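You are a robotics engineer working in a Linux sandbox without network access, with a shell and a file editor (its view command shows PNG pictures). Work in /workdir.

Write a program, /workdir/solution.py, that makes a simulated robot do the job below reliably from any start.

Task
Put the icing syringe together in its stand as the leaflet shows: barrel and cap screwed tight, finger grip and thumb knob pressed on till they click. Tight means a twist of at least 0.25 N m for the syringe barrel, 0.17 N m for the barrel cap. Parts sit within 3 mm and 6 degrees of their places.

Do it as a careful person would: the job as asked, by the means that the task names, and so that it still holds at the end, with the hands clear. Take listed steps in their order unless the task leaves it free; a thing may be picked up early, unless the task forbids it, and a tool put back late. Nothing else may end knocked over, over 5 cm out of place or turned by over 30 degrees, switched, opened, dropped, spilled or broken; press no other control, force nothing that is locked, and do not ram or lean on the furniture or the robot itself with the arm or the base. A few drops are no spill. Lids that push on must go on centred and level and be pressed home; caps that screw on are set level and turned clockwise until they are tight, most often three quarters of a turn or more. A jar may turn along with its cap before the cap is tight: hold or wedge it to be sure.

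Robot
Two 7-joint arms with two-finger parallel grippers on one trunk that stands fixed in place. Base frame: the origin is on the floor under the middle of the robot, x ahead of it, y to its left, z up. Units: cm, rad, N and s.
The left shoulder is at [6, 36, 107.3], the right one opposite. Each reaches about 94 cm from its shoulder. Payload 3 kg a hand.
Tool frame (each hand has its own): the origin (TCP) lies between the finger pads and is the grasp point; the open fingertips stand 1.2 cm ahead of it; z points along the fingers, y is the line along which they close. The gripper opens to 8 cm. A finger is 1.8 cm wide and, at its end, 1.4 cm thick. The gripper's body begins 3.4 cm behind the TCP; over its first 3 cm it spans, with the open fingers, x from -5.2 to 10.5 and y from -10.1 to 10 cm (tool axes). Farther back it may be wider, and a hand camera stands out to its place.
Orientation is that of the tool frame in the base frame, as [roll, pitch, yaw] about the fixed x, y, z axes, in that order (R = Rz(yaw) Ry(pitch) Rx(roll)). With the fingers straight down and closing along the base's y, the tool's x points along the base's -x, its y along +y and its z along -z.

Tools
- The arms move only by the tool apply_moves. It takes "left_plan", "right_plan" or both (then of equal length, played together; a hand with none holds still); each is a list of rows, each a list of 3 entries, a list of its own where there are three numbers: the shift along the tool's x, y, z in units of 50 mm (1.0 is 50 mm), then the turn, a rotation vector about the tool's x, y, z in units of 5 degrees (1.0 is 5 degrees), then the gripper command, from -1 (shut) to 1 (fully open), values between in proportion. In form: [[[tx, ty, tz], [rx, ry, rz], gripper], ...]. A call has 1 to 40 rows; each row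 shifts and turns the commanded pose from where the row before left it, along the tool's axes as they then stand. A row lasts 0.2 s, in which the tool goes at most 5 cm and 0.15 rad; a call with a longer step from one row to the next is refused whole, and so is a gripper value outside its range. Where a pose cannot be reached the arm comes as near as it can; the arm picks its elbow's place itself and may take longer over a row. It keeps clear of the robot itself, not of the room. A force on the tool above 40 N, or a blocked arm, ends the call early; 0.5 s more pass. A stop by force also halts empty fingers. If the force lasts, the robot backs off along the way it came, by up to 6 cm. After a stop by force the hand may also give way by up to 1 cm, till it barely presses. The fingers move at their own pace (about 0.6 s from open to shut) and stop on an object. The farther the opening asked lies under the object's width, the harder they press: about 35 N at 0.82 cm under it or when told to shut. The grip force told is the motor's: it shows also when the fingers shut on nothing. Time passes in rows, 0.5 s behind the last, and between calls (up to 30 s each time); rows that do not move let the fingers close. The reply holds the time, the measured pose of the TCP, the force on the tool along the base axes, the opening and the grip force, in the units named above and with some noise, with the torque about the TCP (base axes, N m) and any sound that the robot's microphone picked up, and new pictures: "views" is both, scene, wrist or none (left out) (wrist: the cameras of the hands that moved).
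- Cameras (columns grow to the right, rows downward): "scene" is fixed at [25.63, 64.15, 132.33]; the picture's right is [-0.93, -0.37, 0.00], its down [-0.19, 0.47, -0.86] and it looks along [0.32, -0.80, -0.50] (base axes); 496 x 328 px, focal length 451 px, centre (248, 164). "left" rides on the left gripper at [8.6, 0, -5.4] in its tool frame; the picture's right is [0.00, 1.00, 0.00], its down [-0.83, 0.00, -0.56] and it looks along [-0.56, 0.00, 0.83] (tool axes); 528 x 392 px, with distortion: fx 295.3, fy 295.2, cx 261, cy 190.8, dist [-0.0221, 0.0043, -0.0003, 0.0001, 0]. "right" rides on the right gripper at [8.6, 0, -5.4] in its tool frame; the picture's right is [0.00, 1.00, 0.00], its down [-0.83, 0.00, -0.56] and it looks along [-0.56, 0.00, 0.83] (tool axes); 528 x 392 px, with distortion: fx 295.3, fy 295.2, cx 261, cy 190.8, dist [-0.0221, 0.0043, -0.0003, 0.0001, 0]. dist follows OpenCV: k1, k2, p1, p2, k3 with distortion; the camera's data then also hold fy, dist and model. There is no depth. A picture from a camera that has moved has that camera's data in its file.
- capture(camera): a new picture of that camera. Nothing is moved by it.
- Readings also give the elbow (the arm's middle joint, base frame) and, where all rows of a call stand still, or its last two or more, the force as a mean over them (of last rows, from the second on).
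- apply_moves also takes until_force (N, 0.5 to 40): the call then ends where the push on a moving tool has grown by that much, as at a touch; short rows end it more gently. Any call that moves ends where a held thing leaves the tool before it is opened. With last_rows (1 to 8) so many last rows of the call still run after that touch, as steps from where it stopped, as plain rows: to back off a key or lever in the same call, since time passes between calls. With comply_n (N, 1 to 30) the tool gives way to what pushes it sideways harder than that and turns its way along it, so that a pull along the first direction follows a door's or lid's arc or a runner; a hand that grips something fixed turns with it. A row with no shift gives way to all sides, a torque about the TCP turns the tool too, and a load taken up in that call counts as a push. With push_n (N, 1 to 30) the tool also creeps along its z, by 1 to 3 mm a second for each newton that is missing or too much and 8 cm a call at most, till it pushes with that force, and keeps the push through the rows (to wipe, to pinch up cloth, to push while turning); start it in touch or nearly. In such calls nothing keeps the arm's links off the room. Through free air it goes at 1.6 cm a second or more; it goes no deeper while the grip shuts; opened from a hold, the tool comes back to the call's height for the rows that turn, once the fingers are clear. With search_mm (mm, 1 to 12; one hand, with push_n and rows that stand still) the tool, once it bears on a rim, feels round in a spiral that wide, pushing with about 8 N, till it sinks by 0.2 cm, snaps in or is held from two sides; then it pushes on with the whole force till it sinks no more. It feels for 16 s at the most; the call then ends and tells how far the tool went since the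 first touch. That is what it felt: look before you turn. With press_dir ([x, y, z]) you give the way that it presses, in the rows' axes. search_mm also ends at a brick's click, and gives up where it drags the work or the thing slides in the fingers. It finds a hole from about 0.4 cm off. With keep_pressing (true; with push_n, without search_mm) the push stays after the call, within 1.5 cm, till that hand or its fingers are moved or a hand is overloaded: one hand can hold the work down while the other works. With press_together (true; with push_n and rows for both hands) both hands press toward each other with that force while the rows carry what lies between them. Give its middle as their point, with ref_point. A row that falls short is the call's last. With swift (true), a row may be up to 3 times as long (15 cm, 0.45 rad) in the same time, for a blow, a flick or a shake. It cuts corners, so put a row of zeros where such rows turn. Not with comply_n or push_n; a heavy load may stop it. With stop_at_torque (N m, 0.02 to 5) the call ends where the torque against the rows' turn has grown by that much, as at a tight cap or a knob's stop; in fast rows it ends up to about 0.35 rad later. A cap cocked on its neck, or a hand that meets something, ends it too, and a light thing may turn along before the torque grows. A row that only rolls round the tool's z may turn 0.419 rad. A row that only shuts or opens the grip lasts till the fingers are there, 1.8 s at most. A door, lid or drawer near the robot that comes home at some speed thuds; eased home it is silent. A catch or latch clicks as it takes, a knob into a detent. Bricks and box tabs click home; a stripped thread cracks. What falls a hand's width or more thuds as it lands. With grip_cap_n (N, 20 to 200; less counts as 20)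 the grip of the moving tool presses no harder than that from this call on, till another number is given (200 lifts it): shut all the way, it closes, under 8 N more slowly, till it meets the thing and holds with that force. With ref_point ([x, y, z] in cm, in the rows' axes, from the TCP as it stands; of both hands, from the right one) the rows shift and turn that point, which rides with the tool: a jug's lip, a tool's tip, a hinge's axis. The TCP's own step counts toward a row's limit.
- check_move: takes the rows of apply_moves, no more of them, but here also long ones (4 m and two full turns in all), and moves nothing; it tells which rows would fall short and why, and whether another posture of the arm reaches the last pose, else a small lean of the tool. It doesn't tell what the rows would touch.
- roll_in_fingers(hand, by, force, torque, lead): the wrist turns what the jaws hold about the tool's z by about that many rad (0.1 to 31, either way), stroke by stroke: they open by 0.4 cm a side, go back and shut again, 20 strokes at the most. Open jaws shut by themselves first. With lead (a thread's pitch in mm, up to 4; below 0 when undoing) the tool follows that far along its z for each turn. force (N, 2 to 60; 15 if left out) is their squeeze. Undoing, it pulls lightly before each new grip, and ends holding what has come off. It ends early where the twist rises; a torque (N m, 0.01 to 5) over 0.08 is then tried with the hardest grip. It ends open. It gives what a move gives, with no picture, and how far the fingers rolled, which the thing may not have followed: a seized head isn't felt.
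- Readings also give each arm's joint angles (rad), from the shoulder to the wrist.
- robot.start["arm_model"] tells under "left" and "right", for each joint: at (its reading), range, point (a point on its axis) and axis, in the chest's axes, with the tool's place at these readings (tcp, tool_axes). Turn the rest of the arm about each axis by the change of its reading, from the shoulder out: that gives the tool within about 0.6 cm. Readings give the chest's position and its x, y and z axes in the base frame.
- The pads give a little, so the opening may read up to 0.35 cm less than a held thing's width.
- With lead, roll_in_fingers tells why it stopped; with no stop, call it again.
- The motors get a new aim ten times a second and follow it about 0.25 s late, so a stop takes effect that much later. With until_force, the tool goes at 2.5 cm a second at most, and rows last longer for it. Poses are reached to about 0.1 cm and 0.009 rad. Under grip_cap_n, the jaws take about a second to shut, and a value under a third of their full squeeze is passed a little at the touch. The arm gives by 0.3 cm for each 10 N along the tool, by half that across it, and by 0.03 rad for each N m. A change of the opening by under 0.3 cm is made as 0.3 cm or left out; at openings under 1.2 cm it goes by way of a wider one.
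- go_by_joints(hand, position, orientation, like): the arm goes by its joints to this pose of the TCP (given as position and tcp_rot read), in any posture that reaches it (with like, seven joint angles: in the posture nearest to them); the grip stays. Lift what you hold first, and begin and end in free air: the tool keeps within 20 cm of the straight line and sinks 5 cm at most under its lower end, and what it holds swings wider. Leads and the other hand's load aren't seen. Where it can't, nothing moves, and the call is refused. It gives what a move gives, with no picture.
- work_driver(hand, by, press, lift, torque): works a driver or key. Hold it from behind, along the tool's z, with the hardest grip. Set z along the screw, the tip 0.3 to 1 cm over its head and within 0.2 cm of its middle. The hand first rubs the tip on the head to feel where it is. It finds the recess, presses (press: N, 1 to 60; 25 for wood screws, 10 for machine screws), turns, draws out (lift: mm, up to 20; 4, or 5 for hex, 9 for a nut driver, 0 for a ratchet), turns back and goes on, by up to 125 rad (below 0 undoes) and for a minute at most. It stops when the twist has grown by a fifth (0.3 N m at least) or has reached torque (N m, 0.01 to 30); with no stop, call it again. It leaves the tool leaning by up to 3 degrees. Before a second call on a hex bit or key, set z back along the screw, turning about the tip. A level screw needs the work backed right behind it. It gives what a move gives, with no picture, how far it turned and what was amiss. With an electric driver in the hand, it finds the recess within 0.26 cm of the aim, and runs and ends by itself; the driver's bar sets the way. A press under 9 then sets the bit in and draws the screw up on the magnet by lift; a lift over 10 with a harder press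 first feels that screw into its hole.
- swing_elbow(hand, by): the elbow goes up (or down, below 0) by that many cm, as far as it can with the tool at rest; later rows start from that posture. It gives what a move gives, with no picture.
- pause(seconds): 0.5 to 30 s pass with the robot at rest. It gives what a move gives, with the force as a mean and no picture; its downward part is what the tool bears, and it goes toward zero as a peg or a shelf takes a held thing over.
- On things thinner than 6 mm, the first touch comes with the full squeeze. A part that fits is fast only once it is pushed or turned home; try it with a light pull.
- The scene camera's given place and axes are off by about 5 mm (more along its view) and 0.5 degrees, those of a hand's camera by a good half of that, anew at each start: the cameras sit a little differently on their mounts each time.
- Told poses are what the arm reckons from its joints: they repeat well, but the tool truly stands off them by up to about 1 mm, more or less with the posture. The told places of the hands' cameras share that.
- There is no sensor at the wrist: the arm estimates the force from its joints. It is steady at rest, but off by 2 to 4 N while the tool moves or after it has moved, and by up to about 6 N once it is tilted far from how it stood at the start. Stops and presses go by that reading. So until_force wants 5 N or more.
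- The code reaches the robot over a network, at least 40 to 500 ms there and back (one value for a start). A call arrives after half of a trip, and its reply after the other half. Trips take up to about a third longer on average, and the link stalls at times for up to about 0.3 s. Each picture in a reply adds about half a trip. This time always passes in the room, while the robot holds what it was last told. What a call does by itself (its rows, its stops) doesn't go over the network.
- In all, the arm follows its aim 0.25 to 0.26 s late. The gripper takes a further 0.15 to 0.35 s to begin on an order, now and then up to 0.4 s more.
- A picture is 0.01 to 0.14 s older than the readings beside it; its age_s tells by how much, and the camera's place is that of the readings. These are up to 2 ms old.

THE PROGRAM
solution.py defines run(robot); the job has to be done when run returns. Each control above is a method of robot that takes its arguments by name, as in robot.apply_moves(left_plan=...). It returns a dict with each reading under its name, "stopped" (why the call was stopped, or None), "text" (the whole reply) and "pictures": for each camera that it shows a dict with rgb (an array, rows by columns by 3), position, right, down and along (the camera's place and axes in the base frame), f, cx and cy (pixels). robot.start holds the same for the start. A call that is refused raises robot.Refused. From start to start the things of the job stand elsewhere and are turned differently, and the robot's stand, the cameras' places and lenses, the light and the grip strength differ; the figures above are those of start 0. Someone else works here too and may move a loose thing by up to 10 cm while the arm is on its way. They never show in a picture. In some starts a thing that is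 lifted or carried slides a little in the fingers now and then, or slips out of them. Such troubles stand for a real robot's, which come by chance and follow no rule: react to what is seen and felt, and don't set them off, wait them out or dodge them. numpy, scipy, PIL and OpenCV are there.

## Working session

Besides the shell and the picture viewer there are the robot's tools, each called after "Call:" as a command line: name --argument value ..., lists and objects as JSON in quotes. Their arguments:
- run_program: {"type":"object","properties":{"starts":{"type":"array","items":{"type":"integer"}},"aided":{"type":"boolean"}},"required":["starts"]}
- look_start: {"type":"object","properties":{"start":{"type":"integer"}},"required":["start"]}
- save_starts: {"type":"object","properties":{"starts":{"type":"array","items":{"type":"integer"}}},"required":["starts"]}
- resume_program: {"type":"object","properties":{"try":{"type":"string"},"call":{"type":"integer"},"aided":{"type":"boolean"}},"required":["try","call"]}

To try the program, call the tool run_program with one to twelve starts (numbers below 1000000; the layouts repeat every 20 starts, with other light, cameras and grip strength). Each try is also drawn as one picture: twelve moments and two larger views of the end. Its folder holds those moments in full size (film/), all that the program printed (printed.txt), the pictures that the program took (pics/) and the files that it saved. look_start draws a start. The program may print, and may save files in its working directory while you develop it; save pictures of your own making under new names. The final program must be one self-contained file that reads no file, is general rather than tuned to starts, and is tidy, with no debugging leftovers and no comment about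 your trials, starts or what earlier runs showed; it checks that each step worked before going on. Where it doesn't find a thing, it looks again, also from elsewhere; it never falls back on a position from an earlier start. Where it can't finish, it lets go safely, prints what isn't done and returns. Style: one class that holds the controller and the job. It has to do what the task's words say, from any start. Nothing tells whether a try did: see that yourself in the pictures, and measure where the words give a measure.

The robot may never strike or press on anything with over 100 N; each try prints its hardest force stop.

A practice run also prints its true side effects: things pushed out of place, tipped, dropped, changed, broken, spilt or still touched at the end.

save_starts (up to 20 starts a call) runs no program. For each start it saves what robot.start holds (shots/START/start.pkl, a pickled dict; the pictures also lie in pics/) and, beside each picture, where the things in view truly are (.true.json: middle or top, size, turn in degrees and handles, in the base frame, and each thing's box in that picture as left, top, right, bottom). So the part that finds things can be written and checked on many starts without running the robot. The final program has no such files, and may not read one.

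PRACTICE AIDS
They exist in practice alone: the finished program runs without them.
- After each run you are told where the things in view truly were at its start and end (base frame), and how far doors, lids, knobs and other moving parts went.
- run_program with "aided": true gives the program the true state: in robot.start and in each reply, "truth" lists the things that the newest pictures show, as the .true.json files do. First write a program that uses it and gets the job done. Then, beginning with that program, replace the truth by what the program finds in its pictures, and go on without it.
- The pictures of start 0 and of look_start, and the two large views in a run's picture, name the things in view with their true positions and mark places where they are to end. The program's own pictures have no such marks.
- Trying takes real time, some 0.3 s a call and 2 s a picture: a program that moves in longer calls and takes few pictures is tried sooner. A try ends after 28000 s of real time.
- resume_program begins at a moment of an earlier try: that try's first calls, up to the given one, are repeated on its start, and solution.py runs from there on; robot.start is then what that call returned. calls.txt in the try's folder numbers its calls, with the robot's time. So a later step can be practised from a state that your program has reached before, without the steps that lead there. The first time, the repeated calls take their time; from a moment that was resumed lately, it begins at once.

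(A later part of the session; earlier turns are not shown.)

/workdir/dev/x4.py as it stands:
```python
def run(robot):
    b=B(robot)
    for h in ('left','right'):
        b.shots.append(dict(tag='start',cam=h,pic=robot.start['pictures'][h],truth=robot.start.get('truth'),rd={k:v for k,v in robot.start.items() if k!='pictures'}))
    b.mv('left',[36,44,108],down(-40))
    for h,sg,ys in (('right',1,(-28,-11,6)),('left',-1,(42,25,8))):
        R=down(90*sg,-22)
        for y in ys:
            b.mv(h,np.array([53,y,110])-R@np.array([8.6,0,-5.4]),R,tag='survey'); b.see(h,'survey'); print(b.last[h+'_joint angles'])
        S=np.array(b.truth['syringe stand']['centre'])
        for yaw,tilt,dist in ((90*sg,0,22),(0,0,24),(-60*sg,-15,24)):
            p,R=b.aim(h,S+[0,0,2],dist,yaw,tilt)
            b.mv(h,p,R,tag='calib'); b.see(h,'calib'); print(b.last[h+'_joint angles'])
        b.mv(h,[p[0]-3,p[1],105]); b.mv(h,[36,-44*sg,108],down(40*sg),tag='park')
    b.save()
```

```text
park t 41.6 [ 35.84  43.93 107.96] tilt [-0.002  0.003 -0.   ] F [1.2, -1.3, 0.6] M [0.12, 0.01, -0.1] op 8.0 0.1  []

start 3: the program ran to its end; ended at 43 s after 29 calls; force stops 0; side effects: none; picture: runs/010_start3/film.png
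truly, at the start (base frame, cm): syringe stand middle [42.0, 1.7, 77.2], turned -109.0 degrees; nozzle ring middle [44.4, 17.0, 75.1], turned 134.0 degrees; star nozzle middle [57.7, 2.7, 76.8], turned 15.0 degrees; silicone seal middle [54.6, 21.5, 78.4], turned -81.0 degrees; syringe plunger middle [37.9, -19.1, 80.7], turned 122.0 degrees; syringe barrel middle [52.8, -16.7, 76.0], turned 114.0 degrees; barrel cap middle [44.6, -12.4, 75.4], turned -81.0 degrees; finger grip middle [46.8, -28.4, 75.3], turned 143.0 degrees; thumb knob middle [67.1, -29.2, 74.9], turned 139.0 degrees; syringe leaflet middle [70.0, -2.8, 88.3], turned -88.0 degrees; nozzle holder middle [55.2, 17.9, 76.2], turned -81.0 degrees; roller cage middle [49.5, 38.4, 74.9], turned -72.0 degrees; turntable leaflet middle [71.9, 52.5, 88.3], turned -90.0 degrees
truly, at the end (base frame, cm): syringe stand middle [42.0, 1.7, 77.2], turned -109.0 degrees; nozzle ring middle [44.4, 17.0, 75.1], turned 134.0 degrees; star nozzle middle [57.7, 2.7, 76.8], turned 15.0 degrees; silicone seal middle [54.6, 21.5, 78.4], turned -81.0 degrees; syringe plunger middle [37.9, -19.1, 80.7], turned 122.0 degrees; syringe barrel middle [52.8, -16.7, 76.0], turned 114.0 degrees; barrel cap middle [44.6, -12.4, 75.4], turned -81.0 degrees; finger grip middle [46.8, -28.4, 75.3], turned 143.0 degrees; thumb knob middle [67.1, -29.2, 74.9], turned 139.0 degrees; bronze bush middle [42.0, 47.5, 74.9], turned -90.0 degrees; roller cage middle [49.5, 38.4, 74.9], turned -72.0 degrees; turntable foot middle [51.5, 60.0, 77.1], turned -90.0 degrees; turntable leaflet middle [71.9, 52.5, 88.3], turned -90.0 degrees
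survey t 5.7 [ 52.94 -22.15 101.8 ] tilt [-0.387 -0.    -0.   ] F [0.1, -0.9, 0.0] M [0.06, 0.03, -0.14] op 8.0 0.1  []
[0.176, -0.026, 0.227, 2.234, -0.389, 1.122, -0.962]
survey t 8.4 [ 53.06  -5.11 101.77] tilt [-0.384 -0.002 -0.   ] F [0.8, -0.2, 0.4] M [-0.01, -0.03, -0.05] op 8.0 0.0  []
[0.347, 0.248, 0.356, 1.878, -0.389, 1.311, -0.717]
survey t 10.3 [ 52.95  11.94 101.82] tilt [-0.384  0.001  0.   ] F [0.1, 0.3, 0.2] M [0.05, -0.1, 0.06] op 8.0 0.1  []
[0.609, 0.668, 0.386, 1.243, -0.452, 1.6, -0.553]
calib t 12.4 [42.05 -2.06 92.02] tilt [ 0.002  0.    -0.   ] F [-1.3, 0.2, 0.4] M [0.1, -0.11, 0.12] op 8.0 0.0  []
[0.267, 0.091, 0.485, 2.405, -0.068, 0.656, -0.763]
calib t 16.5 [37.04  1.85 93.64] tilt [-0.001 -0.    -0.   ] F [0.7, -0.8, 0.0] M [0.09, -0.02, -0.12] op 8.0 0.0  []
[0.401, 0.037, 0.482, 2.416, -0.026, 0.693, 0.901]
calib t 19.1 [41.5   2.55 94.39] tilt [ 0.23   0.131 -0.   ] F [-0.5, -0.1, 0.6] M [0.04, 0.02, -0.07] op 8.0 0.0  []
[0.36, 0.099, 0.419, 2.337, 0.349, 0.675, 1.562]
park t 24.0 [ 36.2  -43.99 108.09] tilt [ 0.004  0.004 -0.   ] F [0.7, -0.1, 0.2] M [0.03, 0.34, -0.05] op 8.0 0.1  []
survey t 26.1 [ 53.03  36.07 101.77] tilt [ 0.386  0.003 -0.001] F [2.2, 1.3, 1.1] M [-0.18, 0.21, -0.01] op 8.0 0.0  []
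[0.215, -0.131, -0.096, 2.372, -0.475, 1.005, -1.171]
survey t 27.9 [ 53.    19.14 101.79] tilt [ 0.388  0.002 -0.   ] F [0.8, 0.5, -0.9] M [0.15, 0.15, -0.06] op 8.0 0.1  []
[0.37, 0.016, 0.089, 2.182, -0.38, 1.154, -0.915]
survey t 29.6 [ 53.02   2.01 101.86] tilt [ 0.379 -0.002  0.   ] F [0.7, 0.9, 0.2] M [-0.08, 0.0, -0.11] op 8.0 0.0  []
[0.522, 0.293, 0.215, 1.796, -0.351, 1.335, -0.705]
calib t 31.4 [42.06  5.59 92.01] tilt [-0.004 -0.006 -0.   ] F [3.0, 0.4, 2.0] M [0.05, 0.18, 0.04] op 8.0 0.1  []
[0.445, 0.021, 0.255, 2.489, -0.01, 0.627, -0.859]
calib t 34.7 [36.97  1.67 93.61] tilt [0.006 0.001 0.   ] F [2.2, -0.3, -1.3] M [0.09, 0.2, -0.01] op 8.0 0.0  []
[0.501, -0.038, 0.339, 2.503, 0.016, 0.679, 0.824]
calib t 37.3 [41.55  0.75 94.39] tilt [-0.226  0.136  0.001] F [0.6, 0.8, 0.4] M [-0.04, -0.07, -0.07] op 8.0 0.1  []
[0.443, 0.04, 0.286, 2.398, 0.394, 0.695, 1.475]
park t 42.9 [ 36.19  43.97 107.95] tilt [ 0.     0.003 -0.   ] F [0.9, -1.5, -0.3] M [0.29, -0.07, 0.09] op 8.0 0.1  []

start 4: the program ran to its end; ended at 41 s after 29 calls; force stops 0; side effects: none; picture: runs/010_start4/film.png
truly, at the start (base frame, cm): syringe stand middle [61.6, 9.2, 77.2], turned -90.0 degrees; nozzle ring middle [52.2, 21.2, 75.1], turned -169.0 degrees; star nozzle middle [55.3, -6.4, 76.8], turned -63.0 degrees; silicone seal middle [65.6, 28.6, 78.4], turned -89.0 degrees; syringe plunger middle [64.5, -17.8, 80.7], turned 51.0 degrees; syringe barrel middle [64.5, -4.4, 76.0], turned 75.0 degrees; barrel cap middle [51.6, 6.3, 75.4], turned -90.0 degrees; finger grip middle [52.6, -17.6, 75.3], turned -159.0 degrees; thumb knob middle [49.1, -8.6, 74.9], turned -93.0 degrees; syringe leaflet middle [80.0, 7.5, 88.3], turned -91.0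 degrees; nozzle holder middle [65.6, 25.0, 76.2], turned -89.0 degrees
truly, at the end (base frame, cm): syringe stand middle [61.6, 9.2, 77.2], turned -90.0 degrees; nozzle ring middle [52.2, 21.2, 75.1], turned -169.0 degrees; star nozzle middle [55.3, -6.4, 76.8], turned -63.0 degrees; silicone seal middle [65.6, 28.6, 78.4], turned -89.0 degrees; syringe plunger middle [64.5, -17.8, 80.7], turned 51.0 degrees; syringe barrel middle [64.5, -4.4, 76.0], turned 75.0 degrees; barrel cap middle [51.6, 6.3, 75.4], turned -90.0 degrees; finger grip middle [52.6, -17.6, 75.3], turned -159.0 degrees; thumb knob middle [49.1, -8.6, 74.9], turned -93.0 degrees; roller cage middle [59.5, 48.4, 74.9], turned -72.0 degrees
survey t 5.9 [ 53.06 -22.02 101.83] tilt [-0.38   0.001  0.   ] F [-0.5, -1.0, 1.1] M [0.01, -0.18, -0.01] op 8.0 0.1  []
[0.23, -0.023, 0.173, 2.231, -0.384, 1.122, -0.969]
survey t 7.4 [ 52.92  -5.04 101.58] tilt [-0.391  0.    -0.   ] F [0.7, -1.2, -0.7] M [0.07, -0.08, 0.07] op 8.0 0.1  []
[0.396, 0.248, 0.307, 1.878, -0.382, 1.311, -0.71]
survey t 8.9 [ 53.    11.92 101.84] tilt [-0.387 -0.003 -0.   ] F [0.7, -0.3, 1.9] M [0.24, 0.11, 0.13] op 8.0 0.1  []
[0.637, 0.665, 0.344, 1.239, -0.435, 1.597, -0.567]
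calib t 10.4 [61.46  5.51 92.08] tilt [ 0.006  0.002 -0.   ] F [-1.0, -2.0, -0.5] M [0.39, -0.06, 0.11] op 8.0 0.0  []
[0.323, 0.635, 0.387, 1.597, -0.269, 0.96, -0.773]
calib t 13.6 [56.8   9.16 93.52] tilt [ 0.    -0.002 -0.   ] F [-0.3, -3.0, 2.1] M [0.54, -0.03, 0.12] op 8.0 0.1  []
[0.607, 0.541, 0.14, 1.665, -0.089, 0.939, 0.777]
calib t 15.9 [61.16 10.08 94.46] tilt [ 0.223  0.133 -0.   ] F [-0.6, -2.6, 1.8] M [0.37, -0.07, 0.04] op 8.0 0.0  []
[0.592, 0.641, 0.065, 1.485, 0.262, 1.004, 1.55]
park t 21.1 [ 36.09 -43.94 107.94] tilt [0.003 0.005 0.   ] F [0.5, -1.1, -0.6] M [0.29, 0.01, 0.01] op 8.0 0.0  []
survey t 23.8 [ 52.83  36.13 101.7 ] tilt [0.384 0.    0.   ] F [2.3, -0.1, 1.8] M [-0.06, 0.13, 0.17] op 8.0 0.1  []
[0.257, -0.138, -0.138, 2.382, -0.48, 1.002, -1.162]
survey t 25.5 [ 52.9   19.05 101.88] tilt [ 0.384 -0.002  0.   ] F [3.2, 0.2, 0.7] M [0.1, 0.24, 0.25] op 8.0 0.0  []
[0.41, 0.009, 0.049, 2.189, -0.377, 1.15, -0.922]
survey t 28.0 [ 53.04   1.96 101.84] tilt [ 0.382  0.008 -0.002] F [2.0, 0.6, 0.8] M [-0.13, 0.05, 0.24] op 8.0 0.1  []
[0.555, 0.298, 0.176, 1.785, -0.337, 1.344, -0.717]
calib t 30.2 [61.65 12.89 92.01] tilt [ 0.    -0.003 -0.   ] F [0.6, 0.1, -0.9] M [0.0, 0.02, 0.22] op 8.0 0.1  []
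[0.262, 0.353, 0.138, 2.012, -0.07, 0.778, -1.126]
calib t 34.1 [56.67  9.36 93.64] tilt [-0.002 -0.001  0.   ] F [1.5, 0.6, -0.3] M [-0.07, 0.19, 0.16] op 8.0 0.0  []
[0.503, 0.243, -0.019, 2.124, 0.009, 0.771, 0.475]
calib t 36.5 [61.1   8.33 94.38] tilt [-0.226  0.132  0.   ] F [-3.2, -0.7, 0.8] M [0.15, -0.34, 0.14] op 8.0 0.1  []
[0.52, 0.372, -0.122, 1.908, 0.38, 0.935, 1.213]
park t 41.2 [ 35.98  44.03 107.91] tilt [-0.003  0.002  0.   ] F [0.3, -0.4, -0.6] M [-0.15, -0.09, -0.01] op 8.0 0.0  []

start 5: the program ran to its end; ended at 44 s after 29 calls; force stops 0; side effects: none; picture: runs/010_start5/film.png
truly, at the start (base frame, cm): syringe stand middle [64.0, -8.0, 77.2], turned -90.0 degrees; nozzle ring middle [50.8, 2.2, 75.1], turned -178.0 degrees; star nozzle middle [57.8, 2.5, 75.7], turned 31.0 degrees; silicone seal middle [65.5, 11.2, 78.4], turned -102.0 degrees; syringe plunger middle [67.8, -25.0, 80.7], turned -106.0 degrees; syringe barrel middle [59.3, -33.0, 76.0], turned 45.0 degrees; barrel cap middle [70.7, -17.9, 75.4], turned -92.0 degrees; finger grip middle [54.0, 12.1, 75.3], turned 10.0 degrees; thumb knob middle [50.9, -29.5, 74.9], turned -63.0 degrees; nozzle holder middle [64.8, 7.7, 76.2], turned -102.0 degrees; syringe leaflet middle [81.9, -8.0, 88.3], turned -90.0 degrees; roller cage middle [59.5, 33.4, 74.9], turned -72.0 degrees; turntable leaflet middle [81.8, 47.5, 88.3], turned -90.0 degrees
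truly, at the end (base frame, cm): syringe stand middle [64.0, -8.0, 77.2], turned -90.0 degrees; nozzle ring middle [50.8, 2.2, 75.1], turned -178.0 degrees; star nozzle middle [57.8, 2.5, 75.7], turned 31.0 degrees; silicone seal middle [65.5, 11.2, 78.4], turned -102.0 degrees; syringe plunger middle [67.8, -25.0, 80.7], turned -106.0 degrees; syringe barrel middle [59.3, -33.0, 76.0], turned 45.0 degrees; barrel cap middle [70.7, -17.9, 75.4], turned -92.0 degrees; finger grip middle [54.0, 12.1, 75.3], turned 10.0 degrees; thumb knob middle [50.9, -29.5, 74.9], turned -63.0 degrees; roller cage middle [59.5, 33.4, 74.9], turned -72.0 degrees; centre knob middle [50.5, 65.5, 74.7], turned -90.0 degrees
survey t 6.6 [ 52.98 -21.99 101.75] tilt [-0.386 -0.002 -0.   ] F [1.1, 0.8, 1.2] M [-0.16, -0.02, -0.04] op 8.01 0.1  []
[0.229, -0.024, 0.176, 2.234, -0.391, 1.119, -0.962]
survey t 8.3 [ 53.02  -5.11 101.82] tilt [-0.386 -0.002 -0.001] F [1.5, -0.5, 1.2] M [0.19, 0.06, -0.22] op 8.01 0.1  []
[0.393, 0.243, 0.307, 1.878, -0.38, 1.309, -0.716]
survey t 10.1 [ 53.04  11.86 101.84] tilt [-0.384  0.002  0.   ] F [0.7, -1.1, 0.6] M [0.17, 0.01, -0.15] op 8.01 0.0  []
[0.634, 0.665, 0.346, 1.239, -0.429, 1.597, -0.565]
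calib t 12.4 [ 64.02 -11.55  91.92] tilt [ 0.005  0.002 -0.   ] F [0.9, -0.3, 1.6] M [0.09, 0.13, -0.18] op 8.01 0.2  []
[0.089, 0.445, 0.332, 1.895, -0.183, 0.833, -1.061]
calib t 15.7 [59.12 -8.14 93.56] tilt [ 0.002 -0.004 -0.   ] F [1.1, -1.4, -0.7] M [0.26, 0.04, -0.05] op 8.01 0.0  []
[0.361, 0.318, 0.127, 2.018, -0.056, 0.805, 0.524]
calib t 18.3 [63.56 -7.02 94.39] tilt [ 0.222  0.136 -0.001] F [-0.9, -0.5, 0.3] M [0.15, -0.21, -0.22] op 8.01 0.1  []
[0.36, 0.447, 0.054, 1.789, 0.286, 0.963, 1.29]
park t 23.1 [ 36.03 -44.   107.9 ] tilt [ 0.001  0.001 -0.   ] F [1.0, -0.3, 0.2] M [0.24, 0.2, -0.22] op 8.01 0.1  []
survey t 25.9 [ 52.93  36.14 101.84] tilt [ 0.382 -0.002  0.   ] F [-1.5, -0.3, -1.2] M [0.02, -0.11, -0.19] op 8.01 0.0  []
[0.253, -0.14, -0.134, 2.381, -0.48, 1.0, -1.169]
survey t 28.4 [ 53.09  19.08 101.71] tilt [ 0.384 -0.003  0.001] F [-0.4, -1.6, 1.6] M [0.0, 0.11, 0.1] op 8.01 0.0  []
[0.407, 0.016, 0.052, 2.183, -0.38, 1.147, -0.916]
survey t 30.2 [ 53.02   2.1  101.77] tilt [ 0.387  0.006 -0.001] F [1.7, 1.4, 2.2] M [-0.17, 0.14, -0.01] op 8.01 0.1  []
[0.555, 0.3, 0.18, 1.785, -0.342, 1.347, -0.71]
calib t 32.7 [64.07 -4.39 92.01] tilt [-0.002 -0.002 -0.   ] F [0.8, -0.3, 2.0] M [-0.03, 0.12, -0.03] op 8.01 0.1  []
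[0.461, 0.653, 0.183, 1.527, -0.134, 0.972, -0.888]
calib t 36.1 [59.08 -7.89 93.69] tilt [ 0.002  0.    -0.   ] F [-0.6, -1.5, 1.1] M [0.17, -0.08, -0.06] op 8.01 0.0  []
[0.738, 0.565, -0.056, 1.614, 0.035, 0.963, 0.675]
calib t 38.6 [63.44 -8.99 94.48] tilt [-0.229  0.13  -0.   ] F [-1.8, -2.6, 0.9] M [0.01, -0.23, -0.06] op 8.01 0.1  []
[0.691, 0.684, -0.11, 1.412, 0.382, 1.058, 1.459]
park t 44.2 [ 36.17  43.96 108.23] tilt [-0.001  0.004 -0.   ] F [0.8, 0.0, 1.0] M [-0.09, 0.01, -0.01] op 8.01 0.1  []

start 6: the program ran to its end; ended at 38 s after 29 calls; force stops 0; side effects: none; picture: runs/010_start6/film.png
truly, at the start (base frame, cm): syringe stand middle [52.4, -4.1, 77.2], turned -87.0 degrees; nozzle ring middle [39.2, 2.2, 75.1], turned -164.0 degrees; star nozzle middle [44.0, 26.4, 76.8], turned 112.0 degrees; silicone seal middle [54.5, 17.1, 78.4], turned -90.0 degrees; syringe plunger middle [42.0, -28.5, 80.7], turned 122.0 degrees; syringe barrel middle [51.0, -20.5, 76.0], turned 127.0 degrees; barrel cap middle [39.5, -9.0, 75.4], turned -133.0 degrees; finger grip middle [42.3, 14.4, 75.3], turned 36.0 degrees; thumb knob middle [68.1, -24.4, 74.9], turned 171.0 degrees; syringe leaflet middle [69.9, 7.3, 88.3], turned -84.0 degrees; nozzle holder middle [54.5, 13.5, 76.2], turned -90.0 degrees; roller cage middle [49.5, 38.4, 74.9], turned -72.0 degrees
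truly, at the end (base frame, cm): syringe stand middle [52.4, -4.1, 77.2], turned -87.0 degrees; nozzle ring middle [39.2, 2.2, 75.1], turned -164.0 degrees; star nozzle middle [44.0, 26.4, 76.8], turned 112.0 degrees; silicone seal middle [54.5, 17.1, 78.4], turned -90.0 degrees; syringe plunger middle [42.0, -28.5, 80.7], turned 122.0 degrees; syringe barrel middle [51.0, -20.5, 76.0], turned 127.0 degrees; barrel cap middle [39.5, -9.0, 75.4], turned -133.0 degrees; finger grip middle [42.3, 14.4, 75.3], turned 36.0 degrees; thumb knob middle [68.1, -24.4, 74.9], turned 171.0 degrees; bronze bush middle [42.0, 47.5, 74.9], turned -90.0 degrees; roller cage middle [49.5, 38.4, 74.9], turned -72.0 degrees; turntable foot middle [51.5, 60.0, 77.1], turned -90.0 degrees; turntable leaflet middle [71.9, 52.5, 88.3], turned -90.0 degrees
survey t 5.6 [ 53.03 -21.99 101.8 ] tilt [-0.389  0.004  0.001] F [1.0, 1.3, 1.8] M [0.09, -0.16, 0.09] op 7.99 0.0  []
[0.173, -0.021, 0.232, 2.227, -0.389, 1.129, -0.962]
survey t 7.2 [ 52.93  -5.08 101.79] tilt [-0.381 -0.005 -0.001] F [1.8, -0.3, 1.5] M [0.07, 0.06, 0.04] op 7.99 0.0  []
[0.342, 0.243, 0.361, 1.885, -0.389, 1.306, -0.71]
survey t 8.8 [ 53.    11.87 101.93] tilt [-0.38   0.007  0.001] F [0.3, 1.1, 1.2] M [-0.11, 0.08, -0.08] op 7.99 0.0  []
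[0.604, 0.672, 0.389, 1.237, -0.45, 1.606, -0.555]
calib t 10.6 [52.54 -7.89 91.97] tilt [ 0.    -0.006  0.   ] F [0.2, 1.1, 2.0] M [-0.04, 0.2, 0.05] op 7.99 0.0  []
[0.127, 0.22, 0.417, 2.238, -0.141, 0.702, -0.929]
calib t 13.9 [47.5  -4.04 93.63] tilt [-0.002  0.003 -0.   ] F [1.8, 2.1, 1.6] M [-0.2, 0.21, -0.04] op 7.99 0.1  []
[0.335, 0.127, 0.321, 2.295, -0.059, 0.728, 0.7]
calib t 16.3 [51.87 -3.3  94.41] tilt [ 0.227  0.132 -0.   ] F [-0.5, 0.7, 1.7] M [-0.2, 0.15, -0.06] op 7.99 0.1  []
[0.314, 0.218, 0.255, 2.155, 0.293, 0.785, 1.4]
park t 21.1 [ 35.95 -44.   107.92] tilt [ 0.006  0.002 -0.   ] F [0.3, 0.8, 0.3] M [0.11, 0.2, -0.21] op 7.99 0.1  []
survey t 23.1 [ 53.06  36.04 101.94] tilt [ 0.382 -0.003  0.   ] F [-0.3, 1.5, 0.3] M [-0.21, 0.15, 0.07] op 7.99 0.0  []
[0.339, -0.138, -0.216, 2.374, -0.49, 1.009, -1.164]
survey t 24.8 [ 52.97  19.04 101.74] tilt [ 0.386 -0.005  0.001] F [1.5, 2.9, -0.6] M [-0.28, 0.38, 0.15] op 7.99 0.1  []
[0.489, 0.012, -0.028, 2.187, -0.38, 1.147, -0.913]
survey t 26.4 [ 52.98   2.05 101.77] tilt [ 0.384  0.004 -0.001] F [0.7, 2.0, -2.2] M [-0.02, 0.16, 0.19] op 7.99 0.0  []
[0.621, 0.295, 0.103, 1.792, -0.319, 1.335, -0.724]
calib t 27.8 [52.51 -0.26 92.04] tilt [ 0.004 -0.002  0.   ] F [-0.4, 2.0, -0.3] M [-0.29, 0.08, 0.06] op 7.99 0.1  []
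[0.562, 0.318, 0.105, 2.059, -0.054, 0.766, -0.871]
calib t 31.1 [47.48 -4.16 93.61] tilt [-0.001 -0.003  0.   ] F [1.8, 1.7, -1.0] M [-0.05, 0.4, -0.04] op 7.99 0.0  []
[0.806, 0.257, -0.038, 2.105, 0.01, 0.778, 0.764]
calib t 33.5 [51.9  -4.94 94.4 ] tilt [-0.229  0.138  0.001] F [-0.6, 1.9, 1.7] M [-0.23, 0.17, 0.08] op 7.99 0.1  []
[0.754, 0.339, -0.086, 1.97, 0.398, 0.838, 1.452]
park t 38.2 [ 35.91  43.93 107.93] tilt [-0.01   0.002  0.   ] F [0.0, 0.2, 0.1] M [-0.03, 0.07, 0.09] op 7.99 0.1  []

start 7: the program ran to its end; ended at 49 s after 29 calls; force stops 0; side effects: none; picture: runs/010_start7/film.png
truly, at the start (base frame, cm): syringe stand middle [50.0, 6.9, 77.2], turned -91.0 degrees; nozzle ring middle [39.4, 18.3, 75.1], turned 147.0 degrees; star nozzle middle [54.4, 15.6, 75.7], turned 115.0 degrees; silicone seal middle [52.1, 29.3, 78.4], turned -97.0 degrees; syringe plunger middle [37.4, 7.5, 80.7], turned -101.0 degrees; syringe barrel middle [38.8, -14.0, 76.0], turned 26.0 degrees; barrel cap middle [37.6, -2.5, 75.4], turned -50.0 degrees; finger grip middle [39.3, 31.0, 75.3], turned -31.0 degrees; thumb knob middle [53.5, -17.3, 74.9], turned 30.0 degrees; syringe leaflet middle [65.7, 5.6, 88.3], turned -91.0 degrees; nozzle holder middle [51.7, 25.7, 76.2], turned -97.0 degrees; roller cage middle [44.5, 48.4, 74.9], turned -72.0 degrees; turntable leaflet middle [66.8, 62.5, 88.3], turned -90.0 degrees
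truly, at the end (base frame, cm): syringe stand middle [50.0, 6.9, 77.2], turned -91.0 degrees; nozzle ring middle [39.4, 18.3, 75.1], turned 147.0 degrees; star nozzle middle [54.4, 15.6, 75.7], turned 115.0 degrees; silicone seal middle [52.1, 29.3, 78.4], turned -97.0 degrees; syringe plunger middle [37.4, 7.5, 80.7], turned -101.0 degrees; syringe barrel middle [38.8, -14.0, 76.0], turned 26.0 degrees; barrel cap middle [37.6, -2.5, 75.4], turned -50.0 degrees; finger grip middle [39.3, 31.0, 75.3], turned -31.0 degrees; thumb knob middle [53.5, -17.3, 74.9], turned 30.0 degrees; roller cage middle [44.5, 48.4, 74.9], turned -72.0 degrees; nozzle holder middle [51.7, 25.7, 76.2], turned -97.0 degrees; turntable leaflet middle [66.8, 62.5, 88.3], turned -90.0 degrees; turntable foot middle [46.5, 70.0, 77.1], turned -90.0 degrees
survey t 5.1 [ 52.97 -22.15 101.79] tilt [-0.382  0.003  0.001] F [1.4, -2.2, 2.7] M [0.16, 0.16, -0.28] op 8.01 0.1  []
[0.316, -0.024, 0.086, 2.232, -0.387, 1.122, -0.967]
survey t 7.5 [ 53.02  -4.99 101.73] tilt [-0.384 -0.004 -0.001] F [1.9, -1.4, 0.4] M [0.12, 0.18, -0.29] op 8.01 0.0  []
[0.471, 0.239, 0.223, 1.88, -0.36, 1.3, -0.726]
survey t 10.5 [ 53.07  11.88 101.76] tilt [-0.386  0.001  0.   ] F [2.0, -1.0, 0.0] M [0.09, 0.08, -0.26] op 8.01 0.0  []
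[0.682, 0.656, 0.274, 1.241, -0.393, 1.587, -0.586]
calib t 12.6 [49.93  3.22 92.1 ] tilt [-0.002 -0.006 -0.   ] F [0.2, -1.5, 0.5] M [0.2, 0.04, 0.0] op 8.01 0.2  []
[0.394, 0.332, 0.346, 2.065, -0.166, 0.768, -0.733]
calib t 17.2 [45.13  6.93 93.53] tilt [0.004 0.004 0.   ] F [0.2, -1.6, -1.1] M [-0.07, 0.0, -0.12] op 8.01 0.1  []
[0.651, 0.272, 0.185, 2.089, -0.063, 0.785, 0.871]
calib t 20.3 [49.53  7.73 94.42] tilt [ 0.227  0.131 -0.   ] F [-0.6, -2.5, -1.1] M [-0.03, -0.13, -0.02] op 8.01 0.0  []
[0.625, 0.335, 0.12, 1.986, 0.309, 0.791, 1.576]
park t 25.7 [ 35.95 -43.91 107.98] tilt [ 0.004  0.001 -0.   ] F [0.5, -0.8, 0.4] M [0.0, 0.15, -0.11] op 8.01 0.1  []
survey t 28.7 [ 52.84  36.22 101.7 ] tilt [ 0.386  0.002 -0.001] F [0.3, -0.2, -0.9] M [0.05, 0.11, -0.08] op 8.01 0.0  []
[0.222, -0.138, -0.103, 2.382, -0.478, 1.002, -1.175]
survey t 31.0 [ 53.03  18.9  101.8 ] tilt [ 0.387  0.001 -0.001] F [0.5, -1.4, -1.5] M [0.22, 0.15, -0.04] op 8.01 0.0  []
[0.379, 0.016, 0.084, 2.178, -0.379, 1.155, -0.923]
survey t 33.2 [ 53.13   2.08 101.81] tilt [ 0.389 -0.003  0.001] F [0.0, 0.4, 0.4] M [-0.14, 0.05, -0.03] op 8.01 0.0  []
[0.531, 0.3, 0.206, 1.789, -0.356, 1.344, -0.696]
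calib t 35.9 [50.03 10.46 91.83] tilt [-0.007  0.004  0.   ] F [-1.1, -0.2, 0.2] M [0.1, 0.01, -0.07] op 8.01 0.1  []
[0.333, 0.12, 0.19, 2.36, -0.024, 0.663, -1.033]
calib t 40.5 [45.07  6.95 93.71] tilt [-0.    -0.003  0.   ] F [2.0, -2.1, -0.6] M [0.14, 0.32, -0.16] op 8.01 0.2  []
[0.452, 0.024, 0.187, 2.426, -0.01, 0.689, 0.649]
calib t 43.5 [49.5   6.15 94.41] tilt [-0.229  0.128 -0.   ] F [-1.9, -0.1, -1.2] M [0.02, 0.04, -0.01] op 8.01 0.0  []
[0.407, 0.122, 0.138, 2.279, 0.358, 0.766, 1.33]
park t 48.9 [ 36.09  43.97 108.  ] tilt [ 0.001  0.008 -0.   ] F [-0.1, -2.5, 0.4] M [0.21, 0.01, 0.01] op 8.01 0.1  []

start 8: the program ran to its end; ended at 53 s after 29 calls; force stops 0; side effects: none; picture: runs/010_start8/film.png
truly, at the start (base frame, cm): syringe stand middle [49.1, -7.8, 77.2], turned 146.0 degrees; nozzle ring middle [41.9, 14.2, 75.1], turned 39.0 degrees; star nozzle middle [54.8, 25.1, 76.8], turned 141.0 degrees; silicone seal middle [52.6, 12.4, 78.4], turned -81.0 degrees; syringe plunger middle [35.8, -22.3, 80.7], turned -4.0 degrees; syringe barrel middle [51.6, -22.7, 76.0], turned 66.0 degrees; barrel cap middle [34.8, -14.9, 75.4], turned -13.0 degrees; finger grip middle [36.3, -0.8, 75.3], turned -75.0 degrees; thumb knob middle [41.9, -27.3, 74.9], turned -121.0 degrees; syringe leaflet middle [67.3, -3.9, 88.3], turned -90.0 degrees; nozzle holder middle [53.2, 8.8, 76.2], turned -81.0 degrees; roller cage middle [44.5, 38.4, 74.9], turned -72.0 degrees
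truly, at the end (base frame, cm): syringe stand middle [49.1, -7.8, 77.2], turned 146.0 degrees; nozzle ring middle [41.9, 14.2, 75.1], turned 39.0 degrees; star nozzle middle [54.8, 25.1, 76.8], turned 141.0 degrees; silicone seal middle [52.6, 12.4, 78.4], turned -81.0 degrees; syringe plunger middle [35.8, -22.3, 80.7], turned -4.0 degrees; syringe barrel middle [51.6, -22.7, 76.0], turned 66.0 degrees; barrel cap middle [34.8, -14.9, 75.4], turned -13.0 degrees; finger grip middle [36.3, -0.8, 75.3], turned -75.0 degrees; thumb knob middle [41.9, -27.3, 74.9], turned -121.0 degrees; bronze bush middle [37.0, 47.5, 74.9], turned -90.0 degrees; roller cage middle [44.5, 38.4, 74.9], turned -72.0 degrees; turntable foot middle [46.5, 60.0, 77.1], turned -90.0 degrees; turntable leaflet middle [66.9, 52.5, 88.3], turned -90.0 degrees
survey t 6.9 [ 53.04 -22.01 101.78] tilt [-0.384  0.001  0.001] F [-1.2, 0.3, 1.0] M [-0.09, -0.11, 0.09] op 8.01 0.1  []
[0.241, -0.021, 0.164, 2.229, -0.389, 1.122, -0.97]
survey t 9.9 [ 53.06  -5.14 101.89] tilt [-0.384  0.001 -0.   ] F [-0.1, 0.8, 1.7] M [-0.17, 0.06, 0.15] op 8.01 0.0  []
[0.401, 0.243, 0.295, 1.876, -0.372, 1.311, -0.721]
survey t 12.3 [ 52.88  11.96 101.67] tilt [-0.386  0.004  0.   ] F [0.2, 1.2, 0.7] M [-0.22, -0.08, 0.15] op 8.01 0.1  []
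[0.642, 0.661, 0.335, 1.246, -0.424, 1.592, -0.562]
calib t 15.7 [ 49.38 -11.32  91.9 ] tilt [ 0.004  0.002 -0.   ] F [-0.4, -0.3, 0.9] M [-0.09, 0.14, 0.17] op 8.01 0.0  []
[0.183, 0.099, 0.33, 2.393, -0.045, 0.656, -1.025]
calib t 20.3 [44.15 -7.98 93.66] tilt [-0.004 -0.003  0.   ] F [0.0, -0.7, 1.1] M [0.13, 0.13, 0.07] op 8.01 0.0  []
[0.288, -0.01, 0.346, 2.47, -0.002, 0.681, 0.63]
calib t 23.3 [48.67 -6.95 94.41] tilt [ 0.232  0.133 -0.   ] F [-0.7, 0.8, 0.6] M [-0.16, 0.01, 0.05] op 8.01 0.1  []
[0.248, 0.096, 0.291, 2.318, 0.353, 0.757, 1.33]
park t 28.9 [ 35.99 -43.98 108.06] tilt [-0.001 -0.001  0.   ] F [-0.3, -0.4, -0.1] M [0.06, 0.16, 0.16] op 8.01 0.0  []
survey t 31.9 [ 52.88  36.06 101.81] tilt [ 0.388 -0.002  0.   ] F [0.2, 0.4, 2.6] M [-0.06, -0.11, -0.15] op 8.01 0.1  []
[0.283, -0.14, -0.161, 2.379, -0.487, 1.005, -1.161]
survey t 34.9 [ 53.09  19.12 101.78] tilt [ 0.381 -0.001  0.   ] F [-0.7, 1.5, 1.5] M [-0.06, -0.34, -0.13] op 8.01 0.0  []
[0.431, 0.012, 0.024, 2.185, -0.375, 1.145, -0.923]
survey t 37.2 [ 52.91   1.96 101.77] tilt [ 0.386  0.001 -0.   ] F [0.3, 0.6, 1.0] M [-0.02, -0.22, -0.1] op 8.01 0.1  []
[0.578, 0.293, 0.155, 1.796, -0.337, 1.337, -0.712]
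calib t 40.0 [49.1  -4.08 92.  ] tilt [ 0.002 -0.005  0.   ] F [-0.9, -0.8, 2.2] M [0.18, -0.36, -0.07] op 8.01 0.1  []
[0.567, 0.318, 0.188, 2.068, -0.091, 0.761, -0.761]
calib t 43.9 [44.23 -7.86 93.73] tilt [-0.006 -0.    -0.   ] F [0.6, 0.7, 1.5] M [0.02, -0.08, 0.05] op 8.01 0.0  []
[0.812, 0.267, 0.042, 2.087, -0.01, 0.784, 0.862]
calib t 46.9 [48.65 -8.65 94.31] tilt [-0.221  0.134  0.001] F [-0.3, -0.3, 0.7] M [0.26, -0.2, 0.0] op 8.01 0.2  []
[0.773, 0.337, -0.014, 1.979, 0.361, 0.803, 1.56]
park t 52.6 [ 35.9   43.98 107.88] tilt [-0.009  0.002  0.   ] F [0.3, 1.5, 0.4] M [0.27, -0.16, 0.1] op 8.01 0.1  []

start 9: the program ran to its end; ended at 41 s after 29 calls; force stops 0; side effects: none; picture: runs/010_start9/film.png
truly, at the start (base frame, cm): syringe stand middle [56.6, -1.1, 77.2], turned -86.0 degrees; nozzle ring middle [41.8, 11.7, 75.1], turned 126.0 degrees; star nozzle middle [70.7, 22.8, 76.8], turned 171.0 degrees; silicone seal middle [52.7, 21.6, 78.4], turned -86.0 degrees; syringe plunger middle [39.2, -26.8, 80.7], turned -50.0 degrees; syringe barrel middle [44.7, -0.8, 76.0], turned 112.0 degrees; barrel cap middle [58.6, -12.6, 75.4], turned -157.0 degrees; finger grip middle [47.0, -20.3, 75.3], turned -14.0 degrees; thumb knob middle [47.2, -9.8, 74.9], turned -176.0 degrees; nozzle holder middle [53.0, 18.0, 76.2], turned -86.0 degrees; syringe leaflet middle [71.9, -3.0, 88.3], turned -90.0 degrees; roller cage middle [49.5, 38.4, 74.9], turned -72.0 degrees
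truly, at the end (base frame, cm): syringe stand middle [56.6, -1.1, 77.2], turned -86.0 degrees; nozzle ring middle [41.8, 11.7, 75.1], turned 126.0 degrees; star nozzle middle [70.7, 22.8, 76.8], turned 171.0 degrees; silicone seal middle [52.7, 21.6, 78.4], turned -86.0 degrees; syringe plunger middle [39.2, -26.8, 80.7], turned -50.0 degrees; syringe barrel middle [44.7, -0.8, 76.0], turned 112.0 degrees; barrel cap middle [58.6, -12.6, 75.4], turned -157.0 degrees; finger grip middle [47.0, -20.3, 75.3], turned -14.0 degrees; thumb knob middle [47.2, -9.8, 74.9], turned -176.0 degrees; bronze bush middle [42.0, 47.5, 74.9], turned -90.0 degrees; roller cage middle [49.5, 38.4, 74.9], turned -72.0 degrees; turntable foot middle [51.5, 60.0, 77.1], turned -90.0 degrees; turntable leaflet middle [71.8, 52.5, 88.3], turned -90.0 degrees; nozzle holder middle [53.0, 18.0, 76.2], turned -86.0 degrees
survey t 5.2 [ 53.04 -22.07 101.83] tilt [-0.382  0.002  0.   ] F [-1.6, 1.2, 1.1] M [0.15, -0.34, -0.17] op 7.99 0.1  []
[0.218, -0.023, 0.183, 2.229, -0.386, 1.124, -0.967]
survey t 7.0 [ 52.98  -5.08 101.66] tilt [-0.385  0.004  0.001] F [0.8, -0.6, 0.4] M [0.11, -0.09, -0.05] op 7.99 0.0  []
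[0.386, 0.246, 0.316, 1.878, -0.379, 1.311, -0.717]
survey t 8.9 [ 53.03  11.91 101.74] tilt [-0.389 -0.004 -0.001] F [-1.6, 0.6, 1.6] M [0.16, -0.24, -0.23] op 7.99 0.1  []
[0.635, 0.667, 0.347, 1.241, -0.438, 1.597, -0.557]
calib t 10.9 [56.61 -4.79 91.97] tilt [ 0.005 -0.     0.   ] F [1.3, 1.6, 1.5] M [-0.13, 0.23, -0.05] op 7.99 0.1  []
[0.183, 0.354, 0.382, 2.042, -0.178, 0.775, -0.902]
calib t 14.3 [51.72 -1.13 93.6 ] tilt [ 0.002 -0.    -0.   ] F [-0.5, 0.4, 1.5] M [0.13, -0.31, -0.34] op 7.99 0.1  []
[0.447, 0.257, 0.209, 2.114, -0.073, 0.777, 0.703]
calib t 17.0 [56.14 -0.24 94.38] tilt [ 0.224  0.136 -0.001] F [-1.7, -0.7, 0.9] M [0.02, -0.16, -0.3] op 7.99 0.0  []
[0.433, 0.353, 0.14, 1.95, 0.284, 0.857, 1.424]
park t 22.6 [ 36.17 -43.94 108.12] tilt [-0. -0. -0.] F [0.3, 1.7, 0.3] M [-0.03, -0.2, -0.21] op 7.99 0.0  []
survey t 24.7 [ 53.1   36.07 101.72] tilt [ 0.384  0.004 -0.001] F [-0.4, 1.3, -0.2] M [-0.31, -0.04, -0.01] op 7.99 0.0  []
[0.361, -0.133, -0.239, 2.37, -0.49, 1.012, -1.164]
survey t 26.6 [ 53.03  19.07 101.87] tilt [ 0.386 -0.001  0.001] F [0.9, 2.3, 0.4] M [-0.24, 0.01, 0.16] op 7.99 0.1  []
[0.51, 0.012, -0.051, 2.182, -0.379, 1.152, -0.906]
survey t 28.4 [ 52.95   2.02 101.81] tilt [ 0.386  0.002 -0.001] F [-1.2, 0.3, 0.6] M [-0.15, 0.02, -0.01] op 7.99 0.0  []
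[0.641, 0.291, 0.084, 1.796, -0.318, 1.332, -0.731]
calib t 30.0 [56.6   2.63 92.05] tilt [-0.    -0.004  0.   ] F [0.3, -1.0, 0.1] M [0.07, 0.13, 0.15] op 7.99 0.0  []
[0.524, 0.358, 0.063, 1.998, -0.033, 0.784, -0.97]
calib t 33.5 [51.69 -1.1  93.58] tilt [-0.002 -0.    -0.   ] F [-1.2, 0.8, -1.7] M [-0.03, -0.07, -0.03] op 7.99 0.1  []
[0.778, 0.288, -0.101, 2.059, 0.042, 0.794, 0.661]
calib t 36.1 [56.12 -2.01 94.43] tilt [-0.227  0.13  -0.   ] F [2.0, -1.2, -0.7] M [0.11, 0.33, -0.11] op 7.99 0.2  []
[0.766, 0.387, -0.188, 1.895, 0.431, 0.894, 1.36]
park t 41.0 [ 35.99  43.94 107.78] tilt [-0.004  0.001  0.   ] F [-0.8, 0.3, -1.1] M [0.0, -0.07, 0.12] op 7.99 0.0  []
```

```bash
cd /workdir; (echo "import builtins; _log=open('log.txt','w'); print=lambda *a,**k: builtins.print(*a,file=_log,flush=True)"; cat dev/base0.py dev/x4.py) > solution.py
```

```text
(no output)
```

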